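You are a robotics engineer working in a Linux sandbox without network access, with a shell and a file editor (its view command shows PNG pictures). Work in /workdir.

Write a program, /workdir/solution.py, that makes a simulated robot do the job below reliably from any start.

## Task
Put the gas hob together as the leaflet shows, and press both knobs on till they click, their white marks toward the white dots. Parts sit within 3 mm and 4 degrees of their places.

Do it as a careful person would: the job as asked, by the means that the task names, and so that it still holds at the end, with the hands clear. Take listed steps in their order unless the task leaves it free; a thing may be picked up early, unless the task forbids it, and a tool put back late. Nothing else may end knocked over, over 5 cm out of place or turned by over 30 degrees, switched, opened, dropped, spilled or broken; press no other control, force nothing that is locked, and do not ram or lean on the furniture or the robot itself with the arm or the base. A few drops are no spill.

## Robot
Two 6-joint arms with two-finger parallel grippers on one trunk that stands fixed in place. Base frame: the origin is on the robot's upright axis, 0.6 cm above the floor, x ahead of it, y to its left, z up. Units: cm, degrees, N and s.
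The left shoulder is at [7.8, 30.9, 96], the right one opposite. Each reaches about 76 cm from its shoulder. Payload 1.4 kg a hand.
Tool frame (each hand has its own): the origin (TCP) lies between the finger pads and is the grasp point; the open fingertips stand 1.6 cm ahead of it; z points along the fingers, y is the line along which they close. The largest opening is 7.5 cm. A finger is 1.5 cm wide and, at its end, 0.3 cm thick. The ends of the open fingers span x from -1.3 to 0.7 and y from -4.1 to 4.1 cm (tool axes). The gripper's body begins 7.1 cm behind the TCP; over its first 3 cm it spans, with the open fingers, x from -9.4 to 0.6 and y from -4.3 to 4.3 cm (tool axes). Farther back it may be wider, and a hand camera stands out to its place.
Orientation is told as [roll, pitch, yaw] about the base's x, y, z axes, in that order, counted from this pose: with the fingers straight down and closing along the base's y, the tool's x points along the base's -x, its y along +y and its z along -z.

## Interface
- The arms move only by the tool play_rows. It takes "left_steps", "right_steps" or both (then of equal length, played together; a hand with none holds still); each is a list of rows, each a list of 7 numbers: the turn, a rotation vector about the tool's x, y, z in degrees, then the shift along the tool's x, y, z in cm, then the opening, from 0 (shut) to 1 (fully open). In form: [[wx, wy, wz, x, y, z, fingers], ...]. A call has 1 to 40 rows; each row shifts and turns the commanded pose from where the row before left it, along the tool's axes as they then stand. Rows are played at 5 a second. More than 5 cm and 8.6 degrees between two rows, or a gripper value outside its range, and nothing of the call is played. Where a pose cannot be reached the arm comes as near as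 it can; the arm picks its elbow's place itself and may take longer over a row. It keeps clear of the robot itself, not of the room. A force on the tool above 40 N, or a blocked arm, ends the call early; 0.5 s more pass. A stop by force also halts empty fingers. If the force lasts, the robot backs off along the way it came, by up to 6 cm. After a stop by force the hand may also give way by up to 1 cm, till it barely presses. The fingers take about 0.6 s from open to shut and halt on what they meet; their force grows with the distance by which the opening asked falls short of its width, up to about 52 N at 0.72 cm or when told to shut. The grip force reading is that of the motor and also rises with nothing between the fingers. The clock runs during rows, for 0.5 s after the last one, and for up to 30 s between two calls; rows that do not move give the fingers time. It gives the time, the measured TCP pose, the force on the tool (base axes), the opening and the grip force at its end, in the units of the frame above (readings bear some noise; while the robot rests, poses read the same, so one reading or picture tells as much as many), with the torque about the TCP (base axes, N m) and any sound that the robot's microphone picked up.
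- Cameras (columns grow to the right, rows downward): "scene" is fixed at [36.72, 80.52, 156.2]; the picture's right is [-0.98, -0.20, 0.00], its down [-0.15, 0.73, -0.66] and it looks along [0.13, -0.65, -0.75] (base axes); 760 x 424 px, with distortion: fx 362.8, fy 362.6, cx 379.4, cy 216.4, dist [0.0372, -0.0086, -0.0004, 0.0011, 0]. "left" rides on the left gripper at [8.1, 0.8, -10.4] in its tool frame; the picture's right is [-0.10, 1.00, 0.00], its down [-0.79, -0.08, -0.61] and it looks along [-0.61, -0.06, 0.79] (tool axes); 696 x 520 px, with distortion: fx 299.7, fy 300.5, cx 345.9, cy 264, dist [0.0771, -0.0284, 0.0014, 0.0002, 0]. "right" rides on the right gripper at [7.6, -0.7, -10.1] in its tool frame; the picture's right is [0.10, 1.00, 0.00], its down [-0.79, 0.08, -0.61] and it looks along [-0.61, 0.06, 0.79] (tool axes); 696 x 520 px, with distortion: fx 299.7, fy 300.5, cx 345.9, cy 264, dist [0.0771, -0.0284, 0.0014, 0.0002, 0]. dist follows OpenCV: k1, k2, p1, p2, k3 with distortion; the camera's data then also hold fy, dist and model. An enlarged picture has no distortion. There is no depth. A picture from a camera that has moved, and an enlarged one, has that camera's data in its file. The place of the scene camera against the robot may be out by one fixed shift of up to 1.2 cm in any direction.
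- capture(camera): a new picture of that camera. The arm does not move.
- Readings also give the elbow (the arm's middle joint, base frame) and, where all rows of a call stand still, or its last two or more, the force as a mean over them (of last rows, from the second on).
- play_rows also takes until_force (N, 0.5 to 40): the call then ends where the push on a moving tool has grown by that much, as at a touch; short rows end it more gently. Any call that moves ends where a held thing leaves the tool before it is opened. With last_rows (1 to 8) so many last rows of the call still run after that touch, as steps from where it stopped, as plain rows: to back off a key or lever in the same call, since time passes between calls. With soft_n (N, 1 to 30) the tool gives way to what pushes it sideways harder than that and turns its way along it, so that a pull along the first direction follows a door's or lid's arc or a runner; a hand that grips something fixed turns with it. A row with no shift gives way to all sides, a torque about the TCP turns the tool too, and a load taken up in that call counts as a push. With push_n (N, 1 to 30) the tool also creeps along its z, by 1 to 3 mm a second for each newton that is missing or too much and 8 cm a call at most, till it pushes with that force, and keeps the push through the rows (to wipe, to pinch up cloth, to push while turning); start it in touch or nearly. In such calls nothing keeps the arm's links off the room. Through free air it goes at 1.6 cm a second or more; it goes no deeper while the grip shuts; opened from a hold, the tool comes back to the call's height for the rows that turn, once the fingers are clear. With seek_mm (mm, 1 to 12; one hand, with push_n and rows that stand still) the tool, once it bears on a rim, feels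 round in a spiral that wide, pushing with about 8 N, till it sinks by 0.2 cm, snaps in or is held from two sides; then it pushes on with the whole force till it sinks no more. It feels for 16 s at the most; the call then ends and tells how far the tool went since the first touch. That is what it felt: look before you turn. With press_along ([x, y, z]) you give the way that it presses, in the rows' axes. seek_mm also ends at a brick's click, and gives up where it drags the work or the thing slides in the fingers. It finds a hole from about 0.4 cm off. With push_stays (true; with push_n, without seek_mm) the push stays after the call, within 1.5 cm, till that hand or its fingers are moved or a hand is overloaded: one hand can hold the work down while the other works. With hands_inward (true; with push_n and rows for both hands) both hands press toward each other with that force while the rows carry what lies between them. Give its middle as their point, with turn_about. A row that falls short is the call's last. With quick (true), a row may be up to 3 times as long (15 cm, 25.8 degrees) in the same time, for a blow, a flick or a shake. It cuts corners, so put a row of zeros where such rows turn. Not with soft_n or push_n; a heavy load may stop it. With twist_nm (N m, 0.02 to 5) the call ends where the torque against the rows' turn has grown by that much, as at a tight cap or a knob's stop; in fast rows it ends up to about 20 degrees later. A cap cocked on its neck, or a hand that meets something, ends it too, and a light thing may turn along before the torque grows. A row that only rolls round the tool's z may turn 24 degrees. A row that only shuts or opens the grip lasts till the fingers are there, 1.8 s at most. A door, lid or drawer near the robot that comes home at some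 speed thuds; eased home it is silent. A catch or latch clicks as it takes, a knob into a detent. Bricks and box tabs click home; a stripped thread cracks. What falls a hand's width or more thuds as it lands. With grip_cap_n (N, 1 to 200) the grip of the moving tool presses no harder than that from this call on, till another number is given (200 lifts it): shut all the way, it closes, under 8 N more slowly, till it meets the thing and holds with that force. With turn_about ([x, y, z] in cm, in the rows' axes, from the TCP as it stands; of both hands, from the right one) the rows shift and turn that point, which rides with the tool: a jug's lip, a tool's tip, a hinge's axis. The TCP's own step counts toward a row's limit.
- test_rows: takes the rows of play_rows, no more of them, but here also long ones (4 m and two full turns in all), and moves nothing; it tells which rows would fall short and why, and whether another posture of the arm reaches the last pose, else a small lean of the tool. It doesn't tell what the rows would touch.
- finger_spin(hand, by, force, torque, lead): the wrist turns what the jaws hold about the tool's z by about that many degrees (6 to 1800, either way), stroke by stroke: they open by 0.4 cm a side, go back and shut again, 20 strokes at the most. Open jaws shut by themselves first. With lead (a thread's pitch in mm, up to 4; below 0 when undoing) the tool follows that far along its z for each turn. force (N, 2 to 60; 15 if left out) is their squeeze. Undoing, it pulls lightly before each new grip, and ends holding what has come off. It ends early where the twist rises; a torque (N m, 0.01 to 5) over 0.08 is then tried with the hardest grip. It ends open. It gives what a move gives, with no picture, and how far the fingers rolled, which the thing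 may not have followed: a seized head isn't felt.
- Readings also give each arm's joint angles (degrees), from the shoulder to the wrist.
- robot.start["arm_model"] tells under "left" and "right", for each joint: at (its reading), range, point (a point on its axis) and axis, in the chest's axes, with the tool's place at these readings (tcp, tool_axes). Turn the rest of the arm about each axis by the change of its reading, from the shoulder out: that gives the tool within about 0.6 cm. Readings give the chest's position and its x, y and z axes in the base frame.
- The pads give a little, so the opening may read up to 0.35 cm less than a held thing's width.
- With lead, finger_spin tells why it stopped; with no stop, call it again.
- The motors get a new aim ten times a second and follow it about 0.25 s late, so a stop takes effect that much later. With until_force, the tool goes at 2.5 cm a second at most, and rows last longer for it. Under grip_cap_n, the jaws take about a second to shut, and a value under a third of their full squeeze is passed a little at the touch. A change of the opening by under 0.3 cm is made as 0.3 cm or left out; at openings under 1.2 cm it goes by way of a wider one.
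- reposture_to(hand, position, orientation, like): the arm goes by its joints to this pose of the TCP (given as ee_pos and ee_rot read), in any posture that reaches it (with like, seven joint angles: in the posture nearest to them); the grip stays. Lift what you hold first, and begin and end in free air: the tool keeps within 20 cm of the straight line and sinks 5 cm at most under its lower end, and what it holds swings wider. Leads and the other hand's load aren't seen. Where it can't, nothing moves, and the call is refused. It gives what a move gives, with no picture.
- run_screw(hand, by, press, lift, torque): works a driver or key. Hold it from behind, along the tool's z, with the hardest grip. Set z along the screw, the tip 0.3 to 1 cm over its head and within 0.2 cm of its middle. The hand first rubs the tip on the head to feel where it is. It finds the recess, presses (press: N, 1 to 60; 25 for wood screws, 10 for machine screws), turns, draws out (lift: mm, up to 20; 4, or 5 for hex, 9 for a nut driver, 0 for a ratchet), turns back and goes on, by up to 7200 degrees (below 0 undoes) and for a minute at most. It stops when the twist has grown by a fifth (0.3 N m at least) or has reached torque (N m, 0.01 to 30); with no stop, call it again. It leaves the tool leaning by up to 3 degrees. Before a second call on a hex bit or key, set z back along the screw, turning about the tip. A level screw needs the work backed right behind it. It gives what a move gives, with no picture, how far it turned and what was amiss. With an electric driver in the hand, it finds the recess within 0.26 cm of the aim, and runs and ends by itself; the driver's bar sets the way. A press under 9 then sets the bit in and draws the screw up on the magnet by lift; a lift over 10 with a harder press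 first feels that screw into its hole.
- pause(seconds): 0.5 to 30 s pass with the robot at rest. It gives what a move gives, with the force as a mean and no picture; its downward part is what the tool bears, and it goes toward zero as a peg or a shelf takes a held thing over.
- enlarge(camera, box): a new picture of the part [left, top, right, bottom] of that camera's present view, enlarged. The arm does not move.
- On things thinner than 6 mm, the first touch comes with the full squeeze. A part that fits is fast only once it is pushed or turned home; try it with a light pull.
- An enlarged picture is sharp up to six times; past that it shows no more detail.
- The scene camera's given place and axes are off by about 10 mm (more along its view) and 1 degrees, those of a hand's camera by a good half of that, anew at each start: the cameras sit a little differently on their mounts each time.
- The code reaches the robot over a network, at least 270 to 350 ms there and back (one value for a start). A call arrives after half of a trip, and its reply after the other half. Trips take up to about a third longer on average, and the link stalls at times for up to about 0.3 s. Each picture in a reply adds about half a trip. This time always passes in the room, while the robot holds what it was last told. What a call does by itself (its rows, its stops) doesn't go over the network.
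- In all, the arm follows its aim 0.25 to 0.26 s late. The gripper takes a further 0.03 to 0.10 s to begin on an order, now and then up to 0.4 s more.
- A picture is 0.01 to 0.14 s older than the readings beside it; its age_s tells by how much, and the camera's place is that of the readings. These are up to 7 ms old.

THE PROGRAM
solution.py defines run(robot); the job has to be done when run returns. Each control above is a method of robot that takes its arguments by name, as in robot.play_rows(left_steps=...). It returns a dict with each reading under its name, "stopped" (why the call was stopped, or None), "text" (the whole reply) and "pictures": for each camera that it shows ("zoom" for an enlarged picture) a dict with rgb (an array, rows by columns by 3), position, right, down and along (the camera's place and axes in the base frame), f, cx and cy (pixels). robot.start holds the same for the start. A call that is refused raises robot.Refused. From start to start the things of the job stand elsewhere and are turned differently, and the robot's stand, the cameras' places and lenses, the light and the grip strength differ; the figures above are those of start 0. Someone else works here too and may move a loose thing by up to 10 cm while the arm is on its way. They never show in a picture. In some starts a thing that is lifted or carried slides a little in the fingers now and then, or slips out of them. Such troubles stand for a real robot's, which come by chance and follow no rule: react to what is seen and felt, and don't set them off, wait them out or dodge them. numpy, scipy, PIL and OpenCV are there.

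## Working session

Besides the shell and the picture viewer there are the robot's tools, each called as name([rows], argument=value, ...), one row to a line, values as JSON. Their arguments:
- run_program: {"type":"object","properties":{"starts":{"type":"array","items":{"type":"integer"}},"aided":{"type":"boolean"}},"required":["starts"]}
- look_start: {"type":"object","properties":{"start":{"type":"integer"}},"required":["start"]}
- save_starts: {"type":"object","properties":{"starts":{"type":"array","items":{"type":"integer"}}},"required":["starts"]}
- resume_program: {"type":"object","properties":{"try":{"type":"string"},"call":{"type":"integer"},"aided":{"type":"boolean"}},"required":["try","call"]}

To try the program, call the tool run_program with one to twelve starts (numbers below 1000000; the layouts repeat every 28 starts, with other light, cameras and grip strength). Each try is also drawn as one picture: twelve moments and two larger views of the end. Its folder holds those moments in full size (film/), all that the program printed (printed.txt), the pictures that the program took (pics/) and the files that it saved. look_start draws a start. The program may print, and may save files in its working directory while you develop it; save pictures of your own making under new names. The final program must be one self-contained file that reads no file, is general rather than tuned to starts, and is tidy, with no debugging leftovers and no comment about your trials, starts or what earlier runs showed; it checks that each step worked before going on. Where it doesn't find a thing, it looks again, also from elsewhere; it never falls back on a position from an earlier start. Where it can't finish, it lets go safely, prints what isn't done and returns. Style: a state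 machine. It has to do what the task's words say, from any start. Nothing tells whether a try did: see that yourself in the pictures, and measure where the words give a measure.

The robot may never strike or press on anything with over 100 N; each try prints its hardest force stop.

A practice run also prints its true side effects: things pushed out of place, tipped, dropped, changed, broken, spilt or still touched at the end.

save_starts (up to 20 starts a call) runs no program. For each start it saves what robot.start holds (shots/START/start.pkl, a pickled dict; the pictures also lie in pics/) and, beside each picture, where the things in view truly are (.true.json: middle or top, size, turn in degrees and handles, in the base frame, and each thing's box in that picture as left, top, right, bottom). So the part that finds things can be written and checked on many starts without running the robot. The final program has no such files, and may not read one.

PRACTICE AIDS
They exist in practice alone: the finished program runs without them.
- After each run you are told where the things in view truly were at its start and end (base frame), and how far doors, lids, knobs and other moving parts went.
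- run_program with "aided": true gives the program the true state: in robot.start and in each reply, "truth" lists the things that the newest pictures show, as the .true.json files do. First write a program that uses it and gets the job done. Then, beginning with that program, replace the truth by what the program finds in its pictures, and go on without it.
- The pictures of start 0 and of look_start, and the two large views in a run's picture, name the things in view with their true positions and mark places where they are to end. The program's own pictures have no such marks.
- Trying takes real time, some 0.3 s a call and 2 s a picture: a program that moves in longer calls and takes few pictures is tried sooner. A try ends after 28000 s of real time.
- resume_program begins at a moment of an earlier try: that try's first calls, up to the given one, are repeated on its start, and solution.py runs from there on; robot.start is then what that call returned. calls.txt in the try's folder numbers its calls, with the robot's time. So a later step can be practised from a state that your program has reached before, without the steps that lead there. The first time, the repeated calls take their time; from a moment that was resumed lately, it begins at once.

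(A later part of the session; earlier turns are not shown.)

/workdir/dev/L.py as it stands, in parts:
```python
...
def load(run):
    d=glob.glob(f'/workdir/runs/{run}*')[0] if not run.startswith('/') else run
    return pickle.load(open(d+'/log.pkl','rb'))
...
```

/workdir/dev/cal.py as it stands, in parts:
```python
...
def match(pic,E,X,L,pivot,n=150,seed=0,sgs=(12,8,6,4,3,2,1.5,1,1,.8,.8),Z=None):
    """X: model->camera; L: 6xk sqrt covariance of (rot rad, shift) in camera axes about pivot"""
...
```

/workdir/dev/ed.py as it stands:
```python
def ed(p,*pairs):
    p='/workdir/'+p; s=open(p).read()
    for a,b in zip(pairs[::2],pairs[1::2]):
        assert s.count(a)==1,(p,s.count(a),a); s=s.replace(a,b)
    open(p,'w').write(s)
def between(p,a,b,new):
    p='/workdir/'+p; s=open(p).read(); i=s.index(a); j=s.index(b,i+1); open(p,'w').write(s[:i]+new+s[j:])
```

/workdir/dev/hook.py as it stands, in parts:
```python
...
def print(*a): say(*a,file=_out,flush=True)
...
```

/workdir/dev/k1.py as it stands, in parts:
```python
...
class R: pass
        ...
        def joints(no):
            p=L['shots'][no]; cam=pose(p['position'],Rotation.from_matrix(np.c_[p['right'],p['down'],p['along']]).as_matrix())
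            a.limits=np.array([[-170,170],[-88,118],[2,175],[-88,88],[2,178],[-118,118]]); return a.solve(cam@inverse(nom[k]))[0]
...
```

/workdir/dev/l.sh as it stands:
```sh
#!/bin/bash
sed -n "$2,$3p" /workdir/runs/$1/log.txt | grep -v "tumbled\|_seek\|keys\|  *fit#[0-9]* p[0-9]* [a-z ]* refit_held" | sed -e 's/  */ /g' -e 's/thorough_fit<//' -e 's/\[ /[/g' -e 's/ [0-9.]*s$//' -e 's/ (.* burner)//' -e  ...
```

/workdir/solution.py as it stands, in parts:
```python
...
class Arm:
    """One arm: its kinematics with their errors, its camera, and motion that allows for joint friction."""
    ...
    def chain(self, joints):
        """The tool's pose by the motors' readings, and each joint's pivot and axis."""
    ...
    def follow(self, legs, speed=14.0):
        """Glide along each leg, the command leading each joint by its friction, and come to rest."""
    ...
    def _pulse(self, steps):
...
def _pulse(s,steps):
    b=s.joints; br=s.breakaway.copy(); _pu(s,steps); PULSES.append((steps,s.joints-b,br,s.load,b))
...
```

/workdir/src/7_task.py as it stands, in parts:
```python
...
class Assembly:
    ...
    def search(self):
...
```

View /workdir/runs/027_start147/film.png

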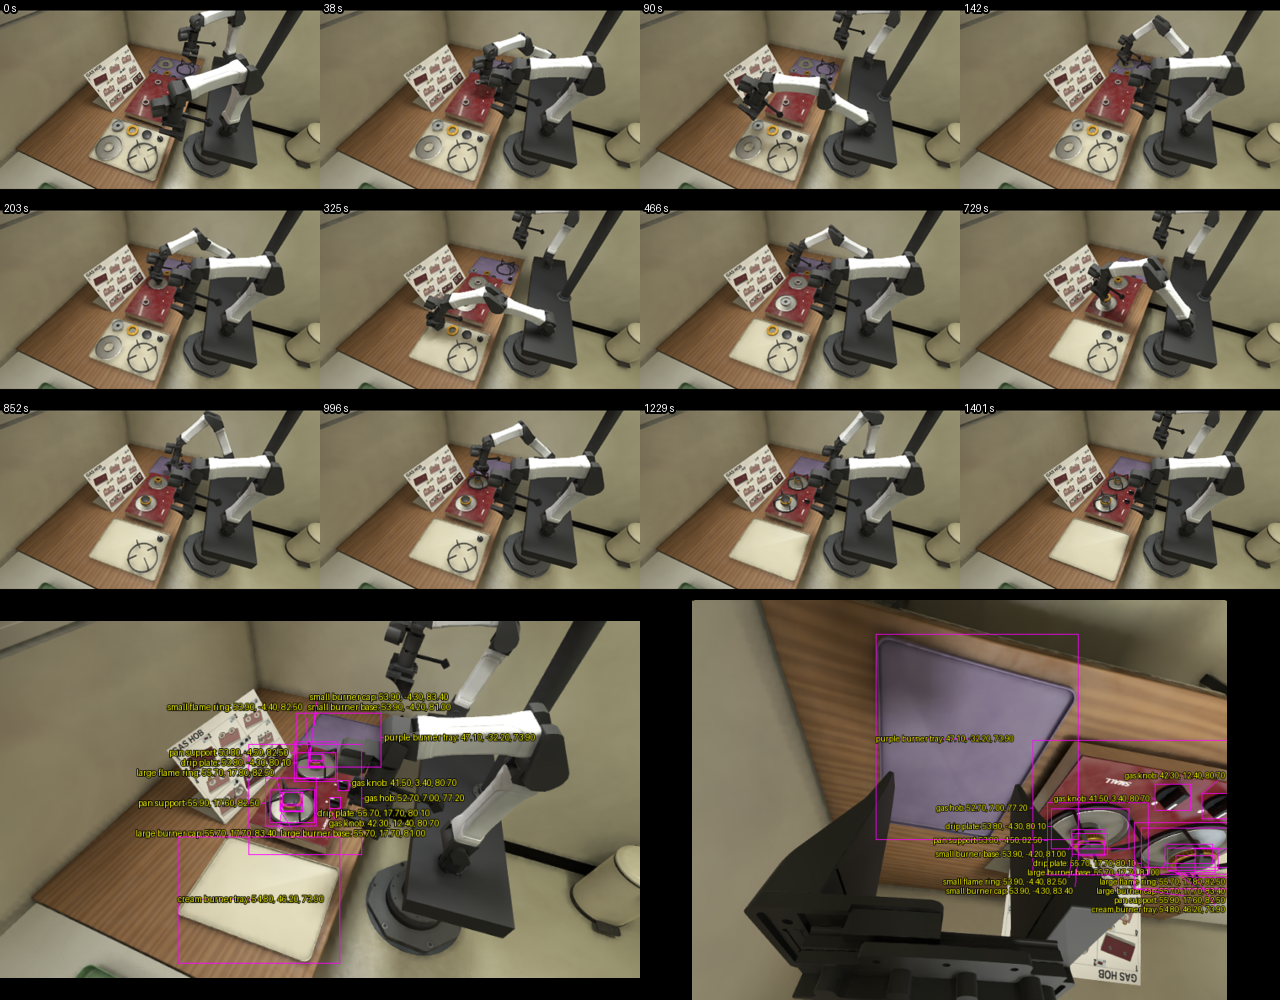

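```bash
cd /workdir && cat > dev/a1.py <<'EOF'
import sys,re,glob,numpy as np,collections
np.set_printoptions(precision=2,suppress=True,linewidth=200)
D=collections.defaultdict(list)
for f in sorted(glob.glob(f'runs/{sys.argv[1]}*/log.txt')):
    last=None; S={}
    for l in open(f):
        if l.startswith('   nudge'): nd=[float(x) for x in re.search(r'-> \[(.*?)\]',l)[1].split()]
        if l.startswith('   height'): last=np.array([float(x) for x in re.search(r'\[(.*?)\]',l)[1].split()]); ln=nd
        m=re.match(r'\s*SEATED (.*?) \((\w+).*\[(.*)\] (\S+) (\S+)',l)
        if m:
            k=m[1].split()[-1]; v=np.array([float(x) for x in m[3].split()]); S[k,m[2]]=v
            h={'ring':'base','cap':'ring','support':'plate'}.get(k)
            if h and (h,m[2]) not in S: continue
            est=last[:2]+(S[h,m[2]][:2] if h else 0)
            D[k,m[2]].append(np.r_[est,v[:2],v[:2]-est,(S[h,m[2]][:2] if h else (0,0)),ln[3:5]])
for k,v in sorted(D.items()):
    v=np.array(v); print(k,len(v),'mean',v.mean(0),'std',v.std(0))
    if len(sys.argv)>2 and k[0]==sys.argv[2]: print(v)
EOF
python3 dev/a1.py '02[0-7]' support
```

```text
('base', 'large') 19 mean [-0.01  0.    0.02 -0.01  0.03 -0.01  0.    0.    0.01 -0.  ] std [0.02 0.04 0.02 0.04 0.02 0.05 0.   0.   0.02 0.04]
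('base', 'small') 18 mean [ 0.01 -0.    0.03  0.05  0.02  0.05  0.    0.   -0.01  0.  ] std [0.04 0.04 0.04 0.05 0.04 0.06 0.   0.   0.04 0.04]
('cap', 'large') 18 mean [-0.03  0.01 -0.01  0.05  0.01  0.05  0.02 -0.01  0.03 -0.  ] std [0.03 0.03 0.06 0.1  0.07 0.1  0.04 0.06 0.03 0.03]
('cap', 'small') 17 mean [ 0.01  0.02 -0.03 -0.03 -0.04 -0.05  0.02  0.01 -0.01 -0.01] std [0.07 0.04 0.05 0.08 0.07 0.08 0.06 0.07 0.06 0.04]
('knob', 'large') 16 mean [-0.01  0.03  0.03  0.01  0.04 -0.02  0.    0.    0.01 -0.03] std [0.03 0.04 0.01 0.03 0.04 0.04 0.   0.   0.03 0.04]
('knob', 'small') 16 mean [ 0.01 -0.01  0.01  0.06  0.    0.07  0.    0.   -0.01  0.01] std [0.04 0.02 0.01 0.02 0.04 0.03 0.   0.   0.04 0.02]
('plate', 'large') 22 mean [ 0.01  0.01  0.03 -0.03  0.03 -0.04  0.    0.   -0.01 -0.01] std [0.04 0.05 0.05 0.07 0.03 0.07 0.   0.   0.04 0.05]
('plate', 'small') 22 mean [-0.01 -0.    0.03  0.01  0.03  0.01  0.    0.    0.01  0.  ] std [0.04 0.03 0.07 0.08 0.06 0.08 0.   0.   0.04 0.03]
('ring', 'large') 18 mean [ 0.01 -0.01  0.02 -0.01  0.01 -0.    0.02 -0.   -0.    0.01] std [0.04 0.05 0.04 0.06 0.04 0.08 0.02 0.04 0.04 0.05]
('ring', 'small') 18 mean [-0.    0.01  0.02  0.02  0.02  0.01  0.03  0.05  0.01 -0.  ] std [0.06 0.04 0.06 0.07 0.04 0.06 0.04 0.05 0.06 0.04]
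('support', 'large') 17 mean [ 0.05 -0.    0.11 -0.02  0.06 -0.02  0.03 -0.03 -0.05  0.  ] std [0.06 0.05 0.08 0.09 0.06 0.09 0.05 0.07 0.05 0.04]
[[ 0.07 -0.07  0.19  0.03  0.12  0.1   0.07 -0.04 -0.08  0.04]
 [ 0.01  0.02  0.11 -0.09  0.1  -0.11  0.01 -0.16 -0.06 -0.03]
 [ 0.13  0.06  0.17  0.03  0.04 -0.03 -0.02 -0.03 -0.13 -0.05]
 [ 0.08 -0.01  0.12  0.07  0.04  0.08  0.04  0.04 -0.08  0.01]
 [ 0.13 -0.06  0.21  0.02  0.08  0.08  0.04  0.08 -0.11  0.05]
 [ 0.07  0.    0.22 -0.15  0.15 -0.15  0.04 -0.02 -0.07  0.  ]
 [-0.05  0.06  0.04  0.09  0.09  0.03  0.05  0.08  0.04 -0.04]
 [ 0.06 -0.08  0.13 -0.09  0.07 -0.01 -0.03 -0.   -0.06  0.09]
 [ 0.04 -0.04 -0.01 -0.1  -0.05 -0.06 -0.05 -0.03 -0.04  0.03]
 [-0.09  0.01 -0.06  0.12  0.03  0.11  0.01  0.09  0.07 -0.  ]
 [ 0.08 -0.02  0.02 -0.19 -0.06 -0.17 -0.03 -0.03 -0.07  0.02]
 [ 0.04  0.01  0.16 -0.02  0.12 -0.03  0.02 -0.11 -0.05 -0.01]
 [ 0.11 -0.03  0.17 -0.02  0.06  0.01 -0.06 -0.06 -0.11  0.02]
 [-0.03  0.    0.08 -0.01  0.11 -0.01  0.14 -0.05  0.02 -0.  ]
 [ 0.08  0.11  0.09  0.11  0.01 -0.    0.11 -0.09 -0.05 -0.08]
 [ 0.11 -0.04  0.17 -0.08  0.06 -0.04  0.09 -0.06 -0.1   0.06]
 [ 0.05  0.07  0.1  -0.14  0.05 -0.21  0.07 -0.12 -0.03 -0.06]]
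('support', 'small') 17 mean [ 0.02 -0.    0.08  0.    0.06  0.01  0.04 -0.   -0.01  0.  ] std [0.08 0.06 0.08 0.1  0.05 0.1  0.06 0.07 0.08 0.05]
[[-0.06  0.    0.05  0.02  0.11  0.02  0.11 -0.03  0.06 -0.03]
 [-0.12  0.07 -0.1  -0.01  0.02 -0.08 -0.09  0.01  0.11 -0.04]
 [ 0.08  0.01  0.16  0.02  0.08  0.01  0.05  0.02 -0.08 -0.02]
 [-0.01 -0.11  0.01  0.1   0.02  0.21  0.11  0.04  0.01  0.11]
 [-0.06 -0.06  0.04 -0.11  0.1  -0.05  0.04 -0.01  0.05  0.06]
 [ 0.09  0.02  0.13 -0.05  0.04 -0.07  0.07  0.01 -0.08 -0.02]
 [ 0.01  0.09  0.07  0.05  0.06 -0.04  0.08  0.07 -0.02 -0.07]
 [ 0.06 -0.03  0.14 -0.04  0.08 -0.01  0.03 -0.01 -0.07  0.02]
 [ 0.    0.03  0.03 -0.09  0.03 -0.12 -0.01 -0.09  0.02 -0.03]
 [ 0.02 -0.02 -0.02  0.16 -0.04  0.18 -0.    0.06 -0.03  0.02]
 [ 0.11  0.01  0.11  0.15  0.    0.14  0.12  0.04 -0.11  0.  ]
 [ 0.05  0.    0.22 -0.09  0.17 -0.09  0.05 -0.09 -0.06 -0.01]
 [ 0.14  0.06  0.19  0.12  0.05  0.06 -0.06  0.15 -0.15 -0.07]
 [ 0.05  0.01  0.04  0.11 -0.01  0.1   0.04  0.1  -0.05 -0.02]
 [ 0.04  0.01  0.11 -0.03  0.07 -0.04  0.09 -0.12 -0.01  0.  ]
 [ 0.04 -0.05  0.14 -0.04  0.1   0.01 -0.   -0.07 -0.02  0.05]
 [-0.17 -0.12 -0.03 -0.23  0.14 -0.11 -0.03 -0.11  0.18  0.11]]
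```

```bash
cd /workdir && dev/l.sh 027_start147 295 318 200 | grep -v "tray\|flame\|cap"; echo; dev/l.sh 027_start147 395 434 200 | grep -v "tray\|flame\|cap"; echo;  dev/l.sh 027_start147 437 458 200 | grep -v "tray\|flame\|cap"; grep -c "do not get to" runs/02[0-7]*/log.txt | grep -v ":0"
```

```text
== locate left large base t300.6
 fit#233 p49 hob sight<look<locate sc 0.92 n 165 d [-0.01 -0.1 -0.1 0.06 -0.02 -0.1 ]
 fit#235 p49 large base refit<scan sc 0.71 n 421 d [0.01 -0.02 0. -0.07 -0.03 -0.01]
 fit#236 p50 large base refit<close_look sc 0.76 n 1295 d [0.16 0.09 0. -0.08 0.02 0.09]
== plan left large base t306.4
 grasp left 3.45 [0. -33. 30.] 8.5 CARRY part [68.38 36.1 74.16] 0.2
== approach left large base t306.4
 fit#238 p51 hob sight<look<approach sc 0.00 n 0 d [0. 0. 0. 0. 0. 0.]
 fit#239 p51 hob sight<look<approach sc 0.00 n 0 d [0. 0. 0. 0. 0. 0.]
 fit#241 p51 large base refit<scan sc 0.76 n 617 d [-0.06 0.14 -0. 0.03 0.17 -0.07]
== pick left large base t314.1
 open 1.8 -> 1.82
 fit#242 p52 large base refit<close_look sc 0.78 n 1908 d [0. -0.03 -0. -0.02 0.03 0.05]
 nudge 1 [0.17 -0.08 -0.15 0.16 0.04 -0.34] -> [0.09 0.4 -0.17 -0.01 -0.02 -0.28] 0.5 F[0.2 1. 0. ] t322.1
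 fit#243 p53 large base refit<close_look sc 0.74 n 1786 d [0.05 0.03 0. 0.02 0.03 -0.01]
 nudge 0 [0.17 0.01 -0.17 -0.05 -0.09 -0.09] -> [0.17 0.01 -0.17 -0.05 -0.09 -0.09] 0.7 F[-4.8 -0.7 0.2] t325.3
 fit#244 p54 large base refit<close_look sc 0.74 n 1644 d [-0.05 0.07 0. -0.04 0.07 -0.07]
 nudge 3 [0.12 0.08 -0.17 -0.09 -0.02 -0.56] -> [-0.26 0.42 0.31 -0.65 -0.04 -1.02] 14.5 F[-4. 0.4 0.6] t330.6
PICK: the fingers do not get to the large base
== recover left large base t330.6
 open 1.8 -> 1.82

== plan left large base t340.6
 grasp left 3.45 [-0. -38. -15.] 8.9 CARRY part [68.54 35.92 74.15] 0.2
== approach left large base t340.6
 fit#322 p57 hob sight<look<approach sc 0.75 n 189 d [-0.07 -0.1 -0.05 -0.06 0.14 -0.01]
 fit#324 p57 large base refit<scan sc 0.72 n 620 d [-0.02 0.23 0. 0.1 -0.2 -0.07]
== pick left large base t367.6
 open 1.8 -> 1.78
 fit#325 p58 large base refit<close_look sc 0.72 n 1914 d [0.07 -0.12 -0. 0.01 0.06 0.03]
 nudge 0 [0.08 -0.24 -0.08 0.02 -0.05 -0.32] -> [0.08 -0.24 -0.08 0.02 -0.05 -0.32] 0.6 F[-4.1 -0.3 0.3] t373.9
 fit#326 p59 large base refit<close_look sc 0.72 n 1824 d [0. 0.03 0. -0. 0.07 -0.02]
 nudge 5 [0.04 -0.36 -0.01 0.07 -0. -0.24] -> [-0.08 0.01 -0.4 -0.02 -0.06 -0.09] 0.5 F[-2.8 -0.1 0.1] t384.5
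 fit#327 p60 large base refit<close_look sc 0.70 n 1644 d [-0.03 -0.06 -0. 0.02 -0.01 0.03]
 nudge 4 [-0.12 -0.05 -0.4 -0. -0.08 -0.46] -> [0.99 0.18 0.37 -0.05 -0.05 -0.01] 0.7 F[1.1 -0.4 -0.4] t391.0
== lift left large base t395.5
 fit#328 p61 large base refit_held<check_hold sc 0.75 n 1439 d [0.23 -0.28 -0.77 0.08 0.01 0.01]
== carry left large base t398.1
 fit#329 p62 hob sight<look<sight_hob sc 0.74 n 928 d [0.03 -0.17 0.15 -0.02 -0.03 0.07]
 fit#330 p63 large base refit_held<check_hold sc 0.77 n 1455 d [-0.22 -0.03 0. -0. -0. -0. ]
== seat left large base t405.8
 fit#331 p64 hob sight<look<sight_hob sc 0.73 n 876 d [0.06 0. 0.01 -0.01 -0.04 -0.04]
 fit#332 p65 large base refit_held<check_hold sc 0.76 n 1446 d [-0.08 -0.02 0. 0. 0. -0. ]
 nudge 4 [0.16 -0.58 0.13 0.21 -0.13 -0.39] -> [0.55 -0.35 -0.11 -0.03 -0.04 -0.07] 0.7 F[-0.3 -0.6 -0.6] t417.8
 nudge 2 [0.55 -0.35 -0.11 -0.03 -0.04 -0.62] -> [0.41 -0.82 0.1 0.03 -0.07 0.04] 0.7 F[-0.1 -0.9 -1. ] t420.7
 nudge 2 [0.41 -0.82 0.1 0.03 -0.07 -0.61] -> [0.3 -1.12 0.12 0.01 -0.03 0.05] 0.8 F[-0.8 -0.1 -1.4] t423.6
 nudge 1 [0.3 -1.12 0.12 0.01 -0.03 -0.25] -> [0.34 -1.36 0.09 0.06 -0. 0.05] 0.9 F[-0.4 -0.9 0.1] t425.0
 height [-0.06 0. -0. ] open 0.36
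== inspect left large base t425.0
 open 1.8 -> 1.76
 open 7.5 -> 7.46
 fit#333 p66 hob sight<look<sight_hob sc 0.76 n 800 d [-0.03 0.09 -0.03 -0.06 -0.06 0. ]
 fit#334 p67 large base refit<close_look sc 0.84 n 1422 d [0.33 -1.43 0. 0.03 -0.02 -0. ]
 SEATED large base [-0.03 -0.02 0. ] 0.1 -0.0

== locate left small base t434.5
 fit#335 p68 hob sight<look<locate sc 0.84 n 231 d [-0.06 0.09 0.06 -0.09 -0.12 0.08]
 fit#337 p68 small base refit<scan sc 0.72 n 369 d [0.05 -0.05 0. -0.08 0.02 -0.1 ]
 fit#338 p69 small base refit<close_look sc 0.82 n 1128 d [0.03 0.07 0. -0. 0.01 0.03]
== plan right small base t446.1
 grasp right 0 [0. -28. -0.] 2.7 CARRY part [63.46 -23.92 74.03] 0.1
== approach right small base t446.1
 fit#340 p70 hob sight<look<approach sc 0.85 n 135 d [-0.13 -0.08 0.07 0.03 -0.07 -0. ]
 fit#342 p70 small base refit<scan sc 0.79 n 483 d [0.13 0.18 -0. -0.06 0.03 -0.04]
== pick right small base t451.3
 open 7.4 -> 7.5
 fit#343 p71 small base refit<close_look sc 0.80 n 1475 d [-0.05 -0.14 -0. 0.02 -0.01 0.01]
 nudge 1 [0.03 -0.36 0.04 0.23 0.03 -0.11] -> [-0.05 0.32 0.03 -0.06 0.01 -0.21] 0.4 F[2. 0.4 -0.6] t458.7
 fit#344 p72 small base refit<close_look sc 0.79 n 1492 d [0.07 0.05 0. 0.02 0.03 0.03]
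 nudge 1 [0.1 -0.32 0.08 0.15 0.11 -0.04] -> [-0.24 0.01 -0.03 0.02 0. -0.09] 0.5 F[0.2 0.4 -0.7] t463.4
 fit#345 p73 small base refit<close_look sc 0.80 n 1452 d [0.02 0.04 0. 0. -0.05 -0.02]
 nudge 8 [-0.21 0.05 -0.03 0.02 -0.04 -0.52] -> [0.09 0.21 0.03 0.19 -0.02 0.31] 4.4 F[1.7 0.4 -0.8] t475.8
PICK: the fingers do not get to the small base
== recover right small base t475.8
runs/023_start117/log.txt:1
runs/023_start123/log.txt:2
runs/026_start2/log.txt:1
runs/027_start147/log.txt:2
```

```bash
cd /workdir && cat > dev/a2.py <<'EOF'
import pickle,sys,re,numpy as np
np.set_printoptions(precision=2,suppress=True,linewidth=200)
run=sys.argv[1]; P=pickle.load(open(f'runs/{run}/log.pkl','rb'))['pulses']; k=0
for i,l in enumerate(open(f'runs/{run}/log.txt'),1):
    if l.startswith('   nudge'):
        n=int(l.split()[1])
        if str(i) in sys.argv[2:]:
            print(l.strip()); print(P[k][4], P[k][2].ravel())
            for p in P[k:k+n]: print('  ',p[0],p[1])
        k+=n
EOF
python3 dev/a2.py 027_start147 315 456; grep -n "nudge" runs/027_start147/log.txt | awk '{print $3}' | sort -n | uniq -c
```

```text
nudge 3 [ 0.12  0.08 -0.17 -0.09 -0.02 -0.56] -> [-0.26  0.42  0.31 -0.65 -0.04 -1.02] 14.5 F[-4.   0.4  0.6] t330.6
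[ -6.53  71.5   41.47  36.76 103.89  20.01] [0.65 1.72 0.8  0.11 0.71 0.79 0.65 1.82 0.8  0.9  0.58 0.85]
   [ 0.    0.57  0.   -0.23  0.    0.  ] [-0.02  0.39 -0.08 -0.07 -0.    0.02]
   [0.  0.2 0.  0.  0.  0.2] [ 0.09  1.09 -1.19  0.61  0.12  0.37]
   [ 0.   -0.28  0.    0.    0.   -0.85] [ 0.04  0.03 -2.63  1.35 -0.01 -0.9 ]
nudge 8 [-0.21  0.05 -0.03  0.02 -0.04 -0.52] -> [ 0.09  0.21  0.03  0.19 -0.02  0.31] 4.4 F[ 1.7  0.4 -0.8] t475.8
[ 6.32 65.58 53.   34.02 91.5   5.81] [0.65 1.84 0.8  0.64 0.57 0.86 0.65 1.51 0.8  1.17 0.61 0.57]
   [ 0.    0.59  0.   -0.48  0.14  0.  ] [-0.05  0.64  0.02 -0.21  0.12 -0.06]
   [ 0.    0.    0.   -0.45 -0.12  0.  ] [ 0.03  0.   -0.01 -0.71 -0.    0.05]
   [0.   0.   0.   0.25 0.   0.  ] [ 0.04 -0.02  0.14  0.24 -0.02 -0.02]
   [ 0.    0.    0.   -0.19  0.13  0.  ] [-0.02 -0.03  0.65 -0.6   0.18 -0.01]
   [ 0.   -0.34  0.    0.   -0.12  0.  ] [ 0.05 -0.58  0.69 -0.02 -0.19  0.03]
   [ 0.    0.    0.   -0.71  0.24  0.  ] [ 0.01  0.01  0.49 -0.84  0.17 -0.  ]
   [ 0.   -0.33  0.    0.    0.1   0.  ] [-0.04 -0.01  0.02  0.02  0.15  0.03]
   [ 0.   -0.3   0.   -0.19 -0.17  0.  ] [ 0.08 -0.   -0.01 -0.   -0.05 -0.01]
      2 0
     27 1
     12 2
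     13 3
     16 4
      2 5
      1 6
      2 7
     10 8
```

```bash
cd /workdir && cat > dev/a3.py <<'EOF'
import pickle,sys,glob,numpy as np
np.set_printoptions(precision=2,suppress=True,linewidth=200)
tot=np.zeros(6); n=0
for f in sorted(glob.glob(f'runs/{sys.argv[1]}*/log.pkl')):
    P=pickle.load(open(f,'rb'))['pulses']
    if not P: continue
    S=np.array([p[0] for p in P]); M=np.array([p[1] for p in P]); J=np.array([p[4] for p in P])
    U=(S==0)*M; c=(np.abs(U)>0.3).sum(0); tot+=c; n+=len(P)
    i=np.where(np.abs(U[:,2])>0.3)[0]
    print(f[5:18],len(P),c,' '.join(f'{k}:{U[k,2]:.1f}@{J[k,2]:.0f}' for k in i[:12]))
print(n,tot)
EOF
python3 dev/a3.py '02[3-7]'
```

```text
023_start113/ 162 [0 0 0 0 0 0] 
023_start117/ 355 [ 0  2 88  3  0  0] 0:-1.4@37 2:-0.6@38 8:-0.3@37 10:-0.3@37 12:-0.7@37 47:-0.3@52 57:0.5@65 62:-0.5@66 81:-0.5@47 83:-0.8@47 86:-0.6@46 107:-0.8@63
023_start120/ 17 [0 0 0 0 0 0] 
023_start123/ 232 [0 0 7 2 0 0] 55:-0.5@37 56:0.4@37 60:0.6@38 73:0.4@59 84:0.5@60 87:0.4@60 226:0.4@67
023_start126/ 225 [ 1  0 14  6  0  0] 95:0.4@114 106:0.6@74 107:0.3@74 109:0.4@75 146:0.4@126 149:0.3@128 153:0.5@129 157:0.4@130 202:-0.6@109 203:-0.6@108 205:-1.0@107 206:-0.8@106
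023_start128/ 189 [0 0 2 1 0 0] 94:0.5@70 106:-0.5@62
023_start129/ 175 [0 0 7 1 0 0] 0:0.7@46 59:0.8@49 65:0.6@50 66:0.8@51 67:0.5@52 69:0.5@53 70:0.3@53
023_start132/ 205 [ 0  0 18  2  0  0] 7:0.3@55 8:0.4@56 9:0.4@56 14:-0.4@57 19:0.7@56 59:0.4@66 65:0.4@66 69:0.6@67 83:0.3@71 85:0.3@71 86:0.5@71 87:0.4@55
023_start133/ 166 [0 0 5 0 0 0] 1:-0.3@43 4:-0.4@42 10:-0.7@42 12:-0.6@42 67:0.4@50
023_start135/ 239 [ 0  0 25  0  0  0] 23:0.7@40 36:0.4@56 38:0.8@47 42:0.3@48 50:0.5@49 104:-0.5@65 105:-0.7@65 106:-0.4@64 107:-0.4@63 115:0.6@47 116:0.5@48 121:0.5@48
024_start133/ 22 [0 0 0 0 0 0] 
025_start10/l 69 [0 0 1 0 0 0] 58:0.6@77
025_start18/l 50 [0 0 1 0 0 0] 47:0.6@61
025_start19/l 4 [0 0 0 0 0 0] 
025_start2/lo 41 [0 0 2 0 0 0] 17:0.9@63 21:0.4@64
025_start3/lo 2 [0 0 0 0 0 0] 
025_start6/lo 54 [0 0 4 0 0 0] 10:1.1@48 12:0.8@50 14:0.4@51 49:0.7@54
026_start10/l 341 [ 0  0 10  0  0  0] 0:-0.4@60 51:-0.5@59 78:0.5@64 79:0.4@65 82:0.3@66 147:-0.5@79 157:-0.5@84 158:-0.4@83 164:-0.8@48 184:-0.4@104
026_start18/l 234 [0 0 8 1 0 0] 5:0.3@57 18:0.6@64 65:0.3@63 149:-0.3@56 150:-0.4@56 154:-0.4@55 156:-0.4@55 164:-0.4@54
026_start19/l 263 [0 0 9 2 0 0] 29:-0.4@81 34:0.5@81 40:0.8@54 41:0.4@55 42:0.9@56 43:0.6@57 67:0.5@67 78:-0.5@58 82:0.6@58
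026_start2/lo 272 [0 0 6 0 0 0] 42:-0.3@62 43:-0.4@63 44:-0.4@63 72:0.6@49 77:1.6@50 93:0.3@55
026_start3/lo 236 [0 0 4 1 0 0] 17:-0.3@46 40:-0.4@54 41:-0.9@54 46:0.7@53
026_start6/lo 319 [ 0  0 14  3  0  0] 41:-0.6@53 46:0.4@47 47:0.4@49 146:1.4@55 147:0.9@57 212:-0.3@51 218:0.4@50 291:-0.7@77 293:-1.0@79 294:-0.5@78 295:-0.9@78 296:-0.9@77
027_start147/ 264 [ 0  0 30  7  0  0] 12:0.3@49 14:0.3@50 27:-0.5@46 42:0.4@42 44:-1.2@41 45:-2.6@40 47:0.6@55 69:0.7@53 70:0.7@54 71:0.5@55 75:0.9@53 76:0.6@54
4136 [  1.   2. 255.  29.   0.   0.]
```

```bash
cd /workdir && cat > dev/a4.py <<'EOF'
import pickle,sys,glob,numpy as np
np.set_printoptions(precision=2,suppress=True,linewidth=200)
X=[];Y=[]
for f in sorted(glob.glob(f'runs/{sys.argv[1]}*/log.pkl')):
    P=pickle.load(open(f,'rb'))['pulses']
    if len(P)<100: continue
    S=np.array([p[0] for p in P]); M=np.array([p[1] for p in P]); J=np.array([p[4] for p in P]); B=np.array([p[2] for p in P]); L=np.array([p[3] for p in P])
    x=[];y=[]
    for k in range(1,len(P)):
        if S[k,2]==0:
            same=np.abs(J[k]-J[k-1]-M[k-1]).max()<0.01
            x.append(np.r_[np.sign(S[k,[1,3]]),(B[k,1,2]-B[k,0,2])/2,same*M[k-1,2]*(S[k-1,2]==0),same*(M[k-1,2]-S[k-1,2])*(S[k-1,2]!=0),same*S[k-1,2],L[k],1]); y.append(M[k,2])
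    x,y=np.array(x),np.array(y); c=np.linalg.lstsq(x,y,rcond=None)[0]; print(f[5:18],c,y.std().round(2),(y-x@c).std().round(2),'fric',B[:,:,2].mean().round(2),'bias sd',x[:,2].std().round(2))
    X+=list(x);Y+=list(y)
x,y=np.array(X),np.array(Y); c=np.linalg.lstsq(x,y,rcond=None)[0]; print(c,y.std(),(y-x@c).std())
EOF
python3 dev/a4.py '02[3-7]'; python3 - <<'EOF'
import pickle,numpy as np
np.set_printoptions(precision=2,suppress=True,linewidth=200)
P=pickle.load(open('/workdir/runs/023_start117/log.pkl','rb'))['pulses']
for k in list(range(78,90))+list(range(104,135)): p=P[k]; print(k,p[0][1:4],p[1][1:4],p[2][:,2],p[3],p[4][1:3].round())
EOF
```

```text
023_start113/ [ 0.01  0.    0.   -0.33  0.    0.    0.    0.01] 0.03 0.03 fric 0.8 bias sd 0.0
023_start117/ [-0.   -0.05 -0.28  0.8   0.76 -0.2  -0.02 -0.02] 0.69 0.43 fric 1.01 bias sd 0.27
023_start123/ [-0.01  0.01  0.   -0.02  0.    0.    0.01  0.02] 0.09 0.09 fric 0.8 bias sd 0.0
023_start126/ [-0.02 -0.01 -0.    0.73  0.    0.   -0.    0.  ] 0.15 0.11 fric 0.8 bias sd 0.0
023_start128/ [-0.    0.01  0.02 -0.01 -0.01 -0.01 -0.01  0.  ] 0.06 0.06 fric 0.75 bias sd 0.07
023_start129/ [-0.01 -0.02  0.    0.53  0.    0.   -0.01  0.02] 0.12 0.1 fric 0.8 bias sd 0.0
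023_start132/ [-0.01  0.    0.07  0.27 -0.01  0.1  -0.    0.06] 0.17 0.16 fric 0.93 bias sd 0.19
023_start133/ [ 0.02 -0.01  0.08  0.16 -0.95 -0.64  0.01 -0.02] 0.11 0.09 fric 0.91 bias sd 0.1
023_start135/ [ 0.03 -0.02  0.9   0.3   0.11 -0.01  0.   -0.01] 0.2 0.19 fric 0.8 bias sd 0.05
026_start10/l [ 0.    0.01  0.    0.22  0.    0.    0.   -0.01] 0.1 0.1 fric 0.8 bias sd 0.0
026_start18/l [ 0.01 -0.01  0.07  0.3  -0.06 -0.03 -0.   -0.01] 0.1 0.09 fric 0.73 bias sd 0.1
026_start19/l [-0.    0.01 -0.01  0.46  0.38  0.13 -0.01  0.02] 0.13 0.11 fric 0.67 bias sd 0.01
026_start2/lo [-0.02  0.01  0.54  0.47 -1.11 -1.2   0.    0.02] 0.12 0.11 fric 0.94 bias sd 0.05
026_start3/lo [ 0.01  0.    0.    0.24  0.    0.    0.01 -0.01] 0.1 0.1 fric 0.8 bias sd 0.0
026_start6/lo [-0.01 -0.02 -0.04  0.5   0.11 -0.3   0.01 -0.01] 0.16 0.14 fric 0.84 bias sd 0.14
027_start147/ [-0.01 -0.01  0.    0.82  0.    0.    0.02 -0.01] 0.26 0.2 fric 0.8 bias sd 0.0
[-0.   -0.01 -0.22  0.76  0.57 -0.38 -0.   -0.  ] 0.2648905470072425 0.1860635410886936
78 [ 0.   0.  -0.2] [-0.01  0.    0.02] [0.8 1.2] 0.0 [73. 47.]
79 [ 0.    0.   -0.21] [ 0.01  0.01 -0.21] [0.8 1.2] 0.0 [73. 47.]
80 [0. 0. 0.] [ 0.01 -0.04 -0.01] [0.8 1.2] 0.0 [73. 47.]
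81 [0. 0. 0.] [ 0.05 -0.52  0.09] [0.8 1.2] 0.0 [73. 47.]
82 [ 0.52  0.   -0.49] [ 0.71 -0.17 -0.17] [0.8 1.2] 0.0 [73. 47.]
83 [ 0.   0.  -0.5] [-0.01 -0.81 -0.14] [0.8 1.2] 0.0 [73. 47.]
84 [0.  0.  1.2] [ 0.02 -0.21  2.4 ] [0.8 1.2] 0.0 [73. 46.]
85 [ 0.    0.   -0.79] [-0.06  0.13 -0.68] [0.8 1.2] 0.0 [74. 46.]
86 [ 0.    0.   -0.18] [ 0.04 -0.62 -0.21] [0.8 1.2] 0.0 [73. 46.]
87 [0.45 0.   0.  ] [ 0.12  0.05 -0.06] [0.8 1.2] 0.0 [73. 45.]
88 [0.22 0.   0.  ] [ 0.41 -0.01 -0.02] [0.8 1.2] 0.0 [63. 63.]
89 [ 0.41  0.   -0.54] [ 0.27 -0.04 -0.55] [0.8 1.2] 0.0 [68. 57.]
104 [ 0.    0.   -0.44] [ 0.    0.04 -0.58] [0.8 1.2] 0.8 [53. 63.]
105 [ 0.67  0.   -0.29] [ 1.22 -0.12 -0.21] [0.8 1.2] 0.8 [53. 63.]
106 [-0.49  0.    0.  ] [-0.32 -0.01  0.01] [0.8 1.2] 0.8 [54. 63.]
107 [0. 0. 0.] [-0.   -0.82  0.25] [0.8 1.2] 0.8 [54. 63.]
108 [0.25 0.   0.48] [-0.02  0.03  0.23] [0.8 1.2] 0.8 [54. 62.]
109 [0.91 0.   0.  ] [ 1.3  -0.06  0.06] [0.8 1.2] 0.8 [54. 62.]
110 [ 0.    0.   -0.43] [-0.07  0.06 -0.15] [0.8 1.2] 0.8 [55. 62.]
111 [ 0.    0.   -0.26] [-0.    0.04 -0.28] [0.8 1.2] 0.8 [55. 62.]
112 [0. 0. 0.] [ 0.08 -0.13  0.11] [0.8 1.2] 0.8 [55. 62.]
113 [0. 0. 0.] [ 0.02  0.01 -0.02] [0.8 1.2] 0.8 [55. 62.]
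114 [0. 0. 0.] [-0.01  0.01  0.01] [0.8 1.2] 0.8 [55. 62.]
115 [0. 0. 0.] [ 0.03 -0.22  0.24] [0.8 1.2] 0.8 [55. 62.]
116 [0. 0. 0.] [-0.03 -0.1   0.14] [0.8 1.2] 0.8 [55. 62.]
117 [0.   0.   0.16] [ 0.04 -0.08  0.3 ] [0.8 1.2] 0.0 [57. 72.]
118 [0. 0. 0.] [-0.03  0.01  0.02] [0.8 1.2] 0.0 [57. 72.]
119 [0. 0. 0.] [-0. -0. -0.] [0.8 1.2] 0.0 [57. 72.]
120 [0. 0. 0.] [-0.02  0.05 -0.03] [0.8 1.2] 0.0 [57. 72.]
121 [0. 0. 0.] [ 0.04 -0.03  0.03] [0.8 1.2] 0.0 [57. 72.]
122 [0. 0. 0.] [-0.01  0.02  0.01] [0.8 1.2] 0.0 [57. 72.]
123 [0. 0. 0.] [ 0.01 -0.02 -0.02] [0.8 1.2] 0.0 [57. 72.]
124 [0. 0. 0.] [ 0.01 -0.02  0.02] [0.8 1.2] 0.0 [57. 72.]
125 [ 0.    0.   -0.18] [-0.03  0.02 -0.  ] [0.8 1.2] 0.0 [57. 72.]
126 [ 0.    0.   -0.17] [ 0.04 -0.01 -0.02] [0.8 1.2] 0.0 [57. 72.]
127 [ 0.    0.   -0.22] [ 0.03 -0.31  0.02] [0.8 1.2] 0.0 [57. 72.]
128 [0.17 0.   0.  ] [ 0.14 -0.    0.01] [0.8 1.2] 0.0 [57. 71.]
129 [ 1.13  0.   -0.22] [ 1.22 -0.09 -0.68] [0.8 1.2] 1.0 [53. 55.]
130 [0.   0.   0.48] [ 0.02 -0.18  0.52] [0.8 1.2] 1.0 [55. 55.]
131 [0.   0.   0.16] [-0.02 -0.36  0.36] [0.8 1.2] 1.0 [55. 55.]
132 [0.28 0.   0.  ] [ 0.48 -0.48  0.03] [0.8 1.2] 1.0 [55. 54.]
133 [0.   0.   0.45] [ 0.02 -0.81  1.17] [0.8 1.2] 1.0 [55. 54.]
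134 [0.34 0.   0.  ] [ 0.03 -0.46  0.03] [0.8 1.2] 1.0 [55. 53.]
```

```bash
cd /workdir && grep -n -E " 32[5-9]\.| 330\." runs/027_start147/calls.txt | cut -c1-400; head -3 runs/027_start147/calls.txt | cut -c1-300
```

```text
151:151 325.3 s play_rows
152:152 325.6 s enlarge
153:153 327.7 s play_rows
154:154 329.1 s play_rows
155:155 330.6 s play_rows
1 1.1 s reposture_to
2 2.3 s reposture_to
3 5.2 s play_rows
```

```bash
cd /workdir && cat > dev/x1.py <<'EOF'


def run(robot):
    import pickle
    out=[]
    arm=Arm(robot,'left'); rd=arm._read
    def _r(reply):
        rd(reply); out.append(dict(raw=np.array(reply['left_joint angles']),reading=arm.reading.copy(),j=arm.joints.copy(),fk=arm.chain(np.array(reply['left_joint angles'])[Arm.JOINTS])[0],fk2=arm.chain(arm.joints)[0],text=reply['text'],chest=reply.get('chest position'),cax=reply.get('chest axes'),F=arm.force))
    arm._read=_r; sd=arm.send
    def _s(c,**o): sd(c,**o); out[-1].update(cmd=np.array(c)[-3:],aim=arm.aim.copy())
    arm.send=_s
    rg=np.random.default_rng(1)
    for q in ([-6.5,58,41.5,36.8,103.9,20],[6,48,60,40,91,5]):
        arm.follow([np.linspace(arm.joints,q,30)])
        for k in range(30):
            s=np.zeros(6); s[rg.choice([0,1,3,4])]=rg.choice([-.3,.3]); arm._pulse(s); out[-1]['s']=s
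    pickle.dump(out,open('x.pkl','wb'))
EOF
cat src/[1-9]*.py dev/x1.py > solution.py
```

```text
(no output)
```

resume_program(try="027_start147", call=1)

```text
start 147: the program crashed; ended at 1 s after 0 calls; force stops 0; side effects: none; picture: runs/028_start147/film.png
truly, at the start (base frame, cm): gas hob middle [52.7, 7.0, 77.2], turned -95.0 degrees; drip plate middle [66.8, 50.9, 74.3], turned -176.0 degrees; large burner base middle [67.9, 36.7, 74.9], turned 87.0 degrees; large flame ring middle [57.9, 37.2, 74.5], turned 87.0 degrees; large burner cap middle [48.4, 37.5, 74.4], turned 87.0 degrees; pan support middle [46.0, 50.8, 76.7], turned -93.0 degrees; drip plate middle [56.5, -37.5, 74.3], turned 83.0 degrees; small burner base middle [63.6, -23.5, 74.9], turned -39.0 degrees; small flame ring middle [51.6, -23.8, 74.5], turned 83.0 degrees; small burner cap middle [45.2, -20.4, 74.4], turned 67.0 degrees; pan support middle [37.6, -35.3, 76.7], turned -97.0 degrees; gas knob middle [39.9, 37.7, 74.9], turned -128.0 degrees; gas knob middle [31.4, -22.5, 74.9], turned 152.0 degrees; purple burner tray middle [47.1, -32.2, 73.9], turned -97.0 degrees; cream burner tray middle [54.8, 46.2, 73.9], turned -93.0 degrees
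truly, at the end (base frame, cm): gas hob middle [52.7, 7.0, 77.2], turned -95.0 degrees; drip plate middle [66.8, 50.9, 74.3], turned -176.0 degrees; large burner base middle [67.9, 36.7, 74.9], turned 87.0 degrees; large flame ring middle [57.9, 37.2, 74.5], turned 87.0 degrees; large burner cap middle [48.4, 37.5, 74.4], turned 87.0 degrees; pan support middle [46.0, 50.8, 76.7], turned -93.0 degrees; drip plate middle [56.5, -37.5, 74.3], turned 83.0 degrees; small burner base middle [63.6, -23.5, 74.9], turned -39.0 degrees; small flame ring middle [51.6, -23.8, 74.5], turned 83.0 degrees; small burner cap middle [45.2, -20.4, 74.4], turned 67.0 degrees; pan support middle [37.6, -35.3, 76.7], turned -97.0 degrees; gas knob middle [39.9, 37.7, 74.9], turned -128.0 degrees; gas knob middle [31.4, -22.5, 74.9], turned 152.0 degrees; purple burner tray middle [47.1, -32.2, 73.9], turned -97.0 degrees; cream burner tray middle [54.8, 46.2, 73.9], turned -93.0 degrees
Traceback (most recent call last):
  File "solution.py", line 1908, in run
    arm=Arm(robot,'left'); rd=arm._read
  File "solution.py", line 718, in __init__
    self.mount = inverse(self.chain(self.joints)[0]) @ Picture(start["pictures"][side]).camera
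                                                               ~~~~~~~~~~~~~~~~~^^^^^^
KeyError: 'left'
```

```bash
cd /workdir && python3 - <<'EOF'
exec(open('dev/ed.py').read())
ed('dev/x1.py',"    arm=Arm(robot,'left');","    robot.start['pictures']['left']=dict(f=300,cx=30,cy=30,right=[1,0,0],down=[0,1,0],along=[0,0,1],position=[0,0,0],rgb=np.zeros((60,60,3)))\n    arm=Arm(robot,'left');","[6,48,60","[-14,48,60","[-6.5,58,","[-14,58,")
EOF
cat src/[1-9]*.py dev/x1.py > solution.py
```

```text
(no output)
```

resume_program(try="027_start147", call=1)

```text
start 147: the program ran to its end; ended at 97 s after 63 calls; force stops 0; side effects: none; picture: runs/029_start147/film.png
truly, at the start (base frame, cm): gas hob middle [52.7, 7.0, 77.2], turned -95.0 degrees; drip plate middle [66.8, 50.9, 74.3], turned -176.0 degrees; large burner base middle [67.9, 36.7, 74.9], turned 87.0 degrees; large flame ring middle [57.9, 37.2, 74.5], turned 87.0 degrees; large burner cap middle [48.4, 37.5, 74.4], turned 87.0 degrees; pan support middle [46.0, 50.8, 76.7], turned -93.0 degrees; drip plate middle [56.5, -37.5, 74.3], turned 83.0 degrees; small burner base middle [63.6, -23.5, 74.9], turned -39.0 degrees; small flame ring middle [51.6, -23.8, 74.5], turned 83.0 degrees; small burner cap middle [45.2, -20.4, 74.4], turned 67.0 degrees; pan support middle [37.6, -35.3, 76.7], turned -97.0 degrees; gas knob middle [39.9, 37.7, 74.9], turned -128.0 degrees; gas knob middle [31.4, -22.5, 74.9], turned 152.0 degrees; purple burner tray middle [47.1, -32.2, 73.9], turned -97.0 degrees; cream burner tray middle [54.8, 46.2, 73.9], turned -93.0 degrees
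truly, at the end (base frame, cm): gas hob middle [52.7, 7.0, 77.2], turned -95.0 degrees; drip plate middle [66.8, 50.9, 74.3], turned -176.0 degrees; large burner base middle [67.9, 36.7, 74.9], turned 87.0 degrees; large flame ring middle [57.9, 37.2, 74.5], turned 87.0 degrees; large burner cap middle [48.4, 37.5, 74.4], turned 87.0 degrees; pan support middle [46.0, 50.8, 76.7], turned -93.0 degrees; drip plate middle [56.5, -37.5, 74.3], turned 83.0 degrees; small burner base middle [63.6, -23.5, 74.9], turned -39.0 degrees; small flame ring middle [51.6, -23.8, 74.5], turned 83.0 degrees; small burner cap middle [45.2, -20.4, 74.4], turned 67.0 degrees; pan support middle [37.6, -35.3, 76.7], turned -97.0 degrees; gas knob middle [39.9, 37.7, 74.9], turned -128.0 degrees; gas knob middle [31.4, -22.5, 74.9], turned 152.0 degrees; cream burner tray middle [54.8, 46.2, 73.9], turned -93.0 degrees; purple burner tray middle [47.1, -32.2, 73.9], turned -97.0 degrees
```

```bash
cd /workdir && cat > dev/a5.py <<'EOF'
import pickle,sys
exec(open('src/1_base.py').read())
np.set_printoptions(precision=2,suppress=True,linewidth=200)
O=pickle.load(open('runs/029_start147/x.pkl','rb'))
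print(O[3]['text'])
for a,o in list(zip(O,O[1:]))[:24]+list(zip(O,O[1:]))[31:43]:
    print(o.get('s',np.zeros(6))[[0,1,3,4]],(o['j']-a['j'])[1:4],o['raw'][3],(o['reading']-o['fk'])[:3,3],(o['reading']-o['fk2'])[:3,3],o['F'][0],o['chest'])
EOF
python3 dev/a5.py | sed 's/  */ /g'
```

```text
clock: 11.9
left_ee_pos: [66.08, 48.11, 91.86]
left_ee_rot: [-5.6, -44.8, 42.3]
left_contact_force: [-0.9, -0.4, 0.0]
left_moment: [0.01, -0.02, 0.02]
left_gripper_width: 7.5
left_grip_force: 0.0
left_joint angles: [-14.4, 57.0, 0.0, 42.8, 36.8, 104.0, 20.0]
left_elbow: [29.41, 36.01, 110.39]
right_ee_pos: [29.87, -14.62, 98.12]
right_ee_rot: [0.6, 0.1, 0.5]
right_contact_force: [0.3, 0.9, -0.4]
right_moment: [0.03, 0.01, 0.0]
right_gripper_width: 7.5
right_grip_force: 0.0
right_joint angles: [28.3, 10.7, 0.0, 92.6, 76.5, 89.5, 27.8]
right_elbow: [12.1, -26.69, 121.9]
left joints allow a turn about the tool's z of: [140.0, -100.0]
chest position: [0.01, -0.03, 96.0]
chest axes: [[1.0, 0.0, 0.0], [0.0, 1.0, 0.0], [0.0, 0.0, 1.0]]
[ 0. 0. -0.3 0. ] [-0.05 0.03 0.01] 42.8 [-0.03 0.06 -0.04] [0. 0.01 0. ] 2.5 [0.01, -0.03, 96.0]
[0. 0. 0. 0.3] [ 0.01 -0. -0.01] 42.8 [-0.02 0.04 -0.05] [ 0. 0. -0.] 0.1 [0.01, -0.03, 96.0]
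[-0.3 0. 0. 0. ] [-0.01 0.02 0.02] 42.8 [-0.04 0.06 -0.06] [-0. 0. -0.] -0.9 [0.01, -0.03, 96.0]
[0. 0. 0. 0.3] [ 0.01 -0. -0.01] 42.8 [-0.04 0.07 -0.07] [-0. 0.01 -0. ] -0.8 [0.01, -0.03, 96.0]
[ 0. -0.3 0. 0. ] [-0.15 0.36 -0.04] 43.2 [-0.01 0.05 0.02] [-0. 0. -0.] 1.5 [0.01, -0.03, 96.0]
[0. 0.3 0. 0. ] [ 0.03 0.01 -0.01] 43.2 [-0.01 0.05 -0.02] [-0. 0. -0.] 2.8 [0.01, -0.03, 96.0]
[ 0. 0. 0. -0.3] [-0.01 0. 0.01] 43.2 [ 0.01 -0. -0.01] [-0. 0. -0.] 1.7 [0.01, -0.03, 96.0]
[ 0. -0.3 0. 0. ] [-0.02 -0.03 -0. ] 43.2 [0.01 0.04 0.04] [0.01 0. 0. ] 2.6 [0.01, -0.03, 96.0]
[0. 0. 0.3 0. ] [ 0.03 -0.05 0.44] 43.1 [-0.02 0.03 -0.03] [-0. 0. -0.] -1.9 [0.01, -0.03, 96.0]
[-0.3 0. 0. 0. ] [ 0.02 -0. -0.04] 43.1 [-0.01 0.02 -0.05] [-0. 0. -0.01] -4.4 [0.01, -0.03, 96.0]
[0. 0. 0. 0.3] [-0. -0.2 0.01] 42.9 [-0.02 0.06 -0.05] [-0. 0. -0.01] -1.8 [0.01, -0.03, 96.0]
[0. 0. 0.3 0. ] [-0. -0. 0.41] 42.9 [-0.01 0.03 -0.05] [ 0. 0. -0.] -3.7 [0.01, -0.03, 96.0]
[0. 0.3 0. 0. ] [0.07 0. 0.02] 42.9 [-0.04 0.08 -0.02] [-0. 0. -0.] -0.4 [0.01, -0.03, 96.0]
[ 0. 0. 0. -0.3] [ 0.02 -0.18 0.02] 42.7 [-0.05 0.06 -0.07] [-0.01 0. -0. ] -5.0 [0.01, -0.03, 96.0]
[ 0. -0.3 0. 0. ] [-0.07 0. -0.07] 42.7 [-0.06 0.03 -0. ] [-0.02 -0. 0. ] 3.3 [0.01, -0.03, 96.0]
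[ 0. -0.3 0. 0. ] [-0.22 0.14 -0.1 ] 42.9 [ 0.01 0.06 -0.02] [ 0.01 0.01 -0. ] 3.5 [0.01, -0.03, 96.0]
[0.3 0. 0. 0. ] [ 0.04 -0.01 0.03] 42.9 [0.01 0.03 0.04] [0.01 0. 0. ] 0.2 [0.01, -0.03, 96.0]
[ 0. -0.3 0. 0. ] [-0.06 0.51 -0.21] 43.4 [ 0. 0.05 -0.01] [ 0.01 0. -0. ] 3.5 [0.01, -0.03, 96.0]
[0.3 0. 0. 0. ] [ 0.03 0.63 -0.2 ] 44.0 [ 0. -0.02 -0.07] [ 0. 0. -0.] 4.3 [0.01, -0.03, 96.0]
[0. 0.3 0. 0. ] [ 0.02 0.32 -0.14] 44.3 [-0.04 -0.01 -0. ] [-0.01 -0.01 0. ] 1.1 [0.01, -0.03, 96.0]
[ 0. 0. 0. -0.3] [ 0.01 0.38 -0.03] 44.7 [-0.02 -0.02 -0. ] [-0.01 -0. -0. ] 0.3 [0.01, -0.03, 96.0]
[ 0. -0.3 0. 0. ] [-0.99 0.16 -0.03] 44.9 [-0. 0.06 0.02] [0. 0.01 0. ] 0.7 [0.01, -0.03, 96.0]
[ 0. -0.3 0. 0. ] [-0.05 0.22 -0.01] 45.1 [ 0.02 -0.03 -0.05] [ 0.01 -0. -0. ] 4.8 [0.01, -0.03, 96.0]
[ 0. 0. 0. -0.3] [ 0.07 0.29 -0.09] 45.4 [-0.01 0.08 -0. ] [0. 0.01 0. ] -0.8 [0.01, -0.03, 96.0]
[ 0. 0. -0.3 0. ] [ 0.03 -0.05 -0.31] 59.7 [-0. 0.02 0.03] [-0. 0. 0.] 0.3 [0.01, -0.03, 96.0]
[-0.3 0. 0. 0. ] [ 0.01 0.01 -0. ] 59.7 [-0.02 0.05 0.01] [-0.01 0.01 -0. ] -0.4 [0.01, -0.03, 96.0]
[ 0. 0. -0.3 0. ] [-0.04 0.07 -0.29] 59.8 [-0. 0.04 0.06] [-0. 0. 0.01] 0.9 [0.01, -0.03, 96.0]
[ 0. 0. 0. -0.3] [ 0.04 -0.08 0.08] 59.7 [-0.01 0.01 0.01] [-0. 0. -0.] 0.6 [0.01, -0.03, 96.0]
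[ 0. 0. -0.3 0. ] [-0.01 0.03 -0.05] 59.7 [-0.04 0.02 -0.01] [-0.01 -0. 0. ] 0.3 [0.01, -0.03, 96.0]
[0. 0. 0. 0.3] [ 0.02 -0.03 0.05] 59.7 [-0.01 0.03 -0. ] [-0. 0. -0.] -0.7 [0.01, -0.03, 96.0]
[-0.3 0. 0. 0. ] [ 0.02 -0.02 -0.02] 59.7 [ 0.01 0.03 -0.01] [ 0. 0.01 -0. ] -1.6 [0.01, -0.03, 96.0]
[0. 0. 0.3 0. ] [-0.05 0.05 0.28] 59.7 [-0.06 0.07 0. ] [-0.01 0. 0. ] -0.2 [0.01, -0.03, 96.0]
[0. 0.3 0. 0. ] [ 0.43 -0.02 0.04] 59.7 [-0.01 0. -0.02] [-0. -0. -0.] -1.5 [0.01, -0.03, 96.0]
[-0.3 0. 0. 0. ] [ 0.01 -0. -0.01] 59.7 [-0.01 0.02 -0.03] [-0. -0. -0.] -1.4 [0.01, -0.03, 96.0]
[ 0. 0. -0.3 0. ] [-0.03 0.06 -0.5 ] 59.8 [0.02 0.01 0.02] [0.01 0. 0. ] 2.0 [0.01, -0.03, 96.0]
[0. 0. 0. 0.3] [-0. -0. 0.08] 59.7 [-0.06 -0.03 -0.05] [-0.01 -0.01 0. ] -0.2 [0.01, -0.03, 96.0]
```

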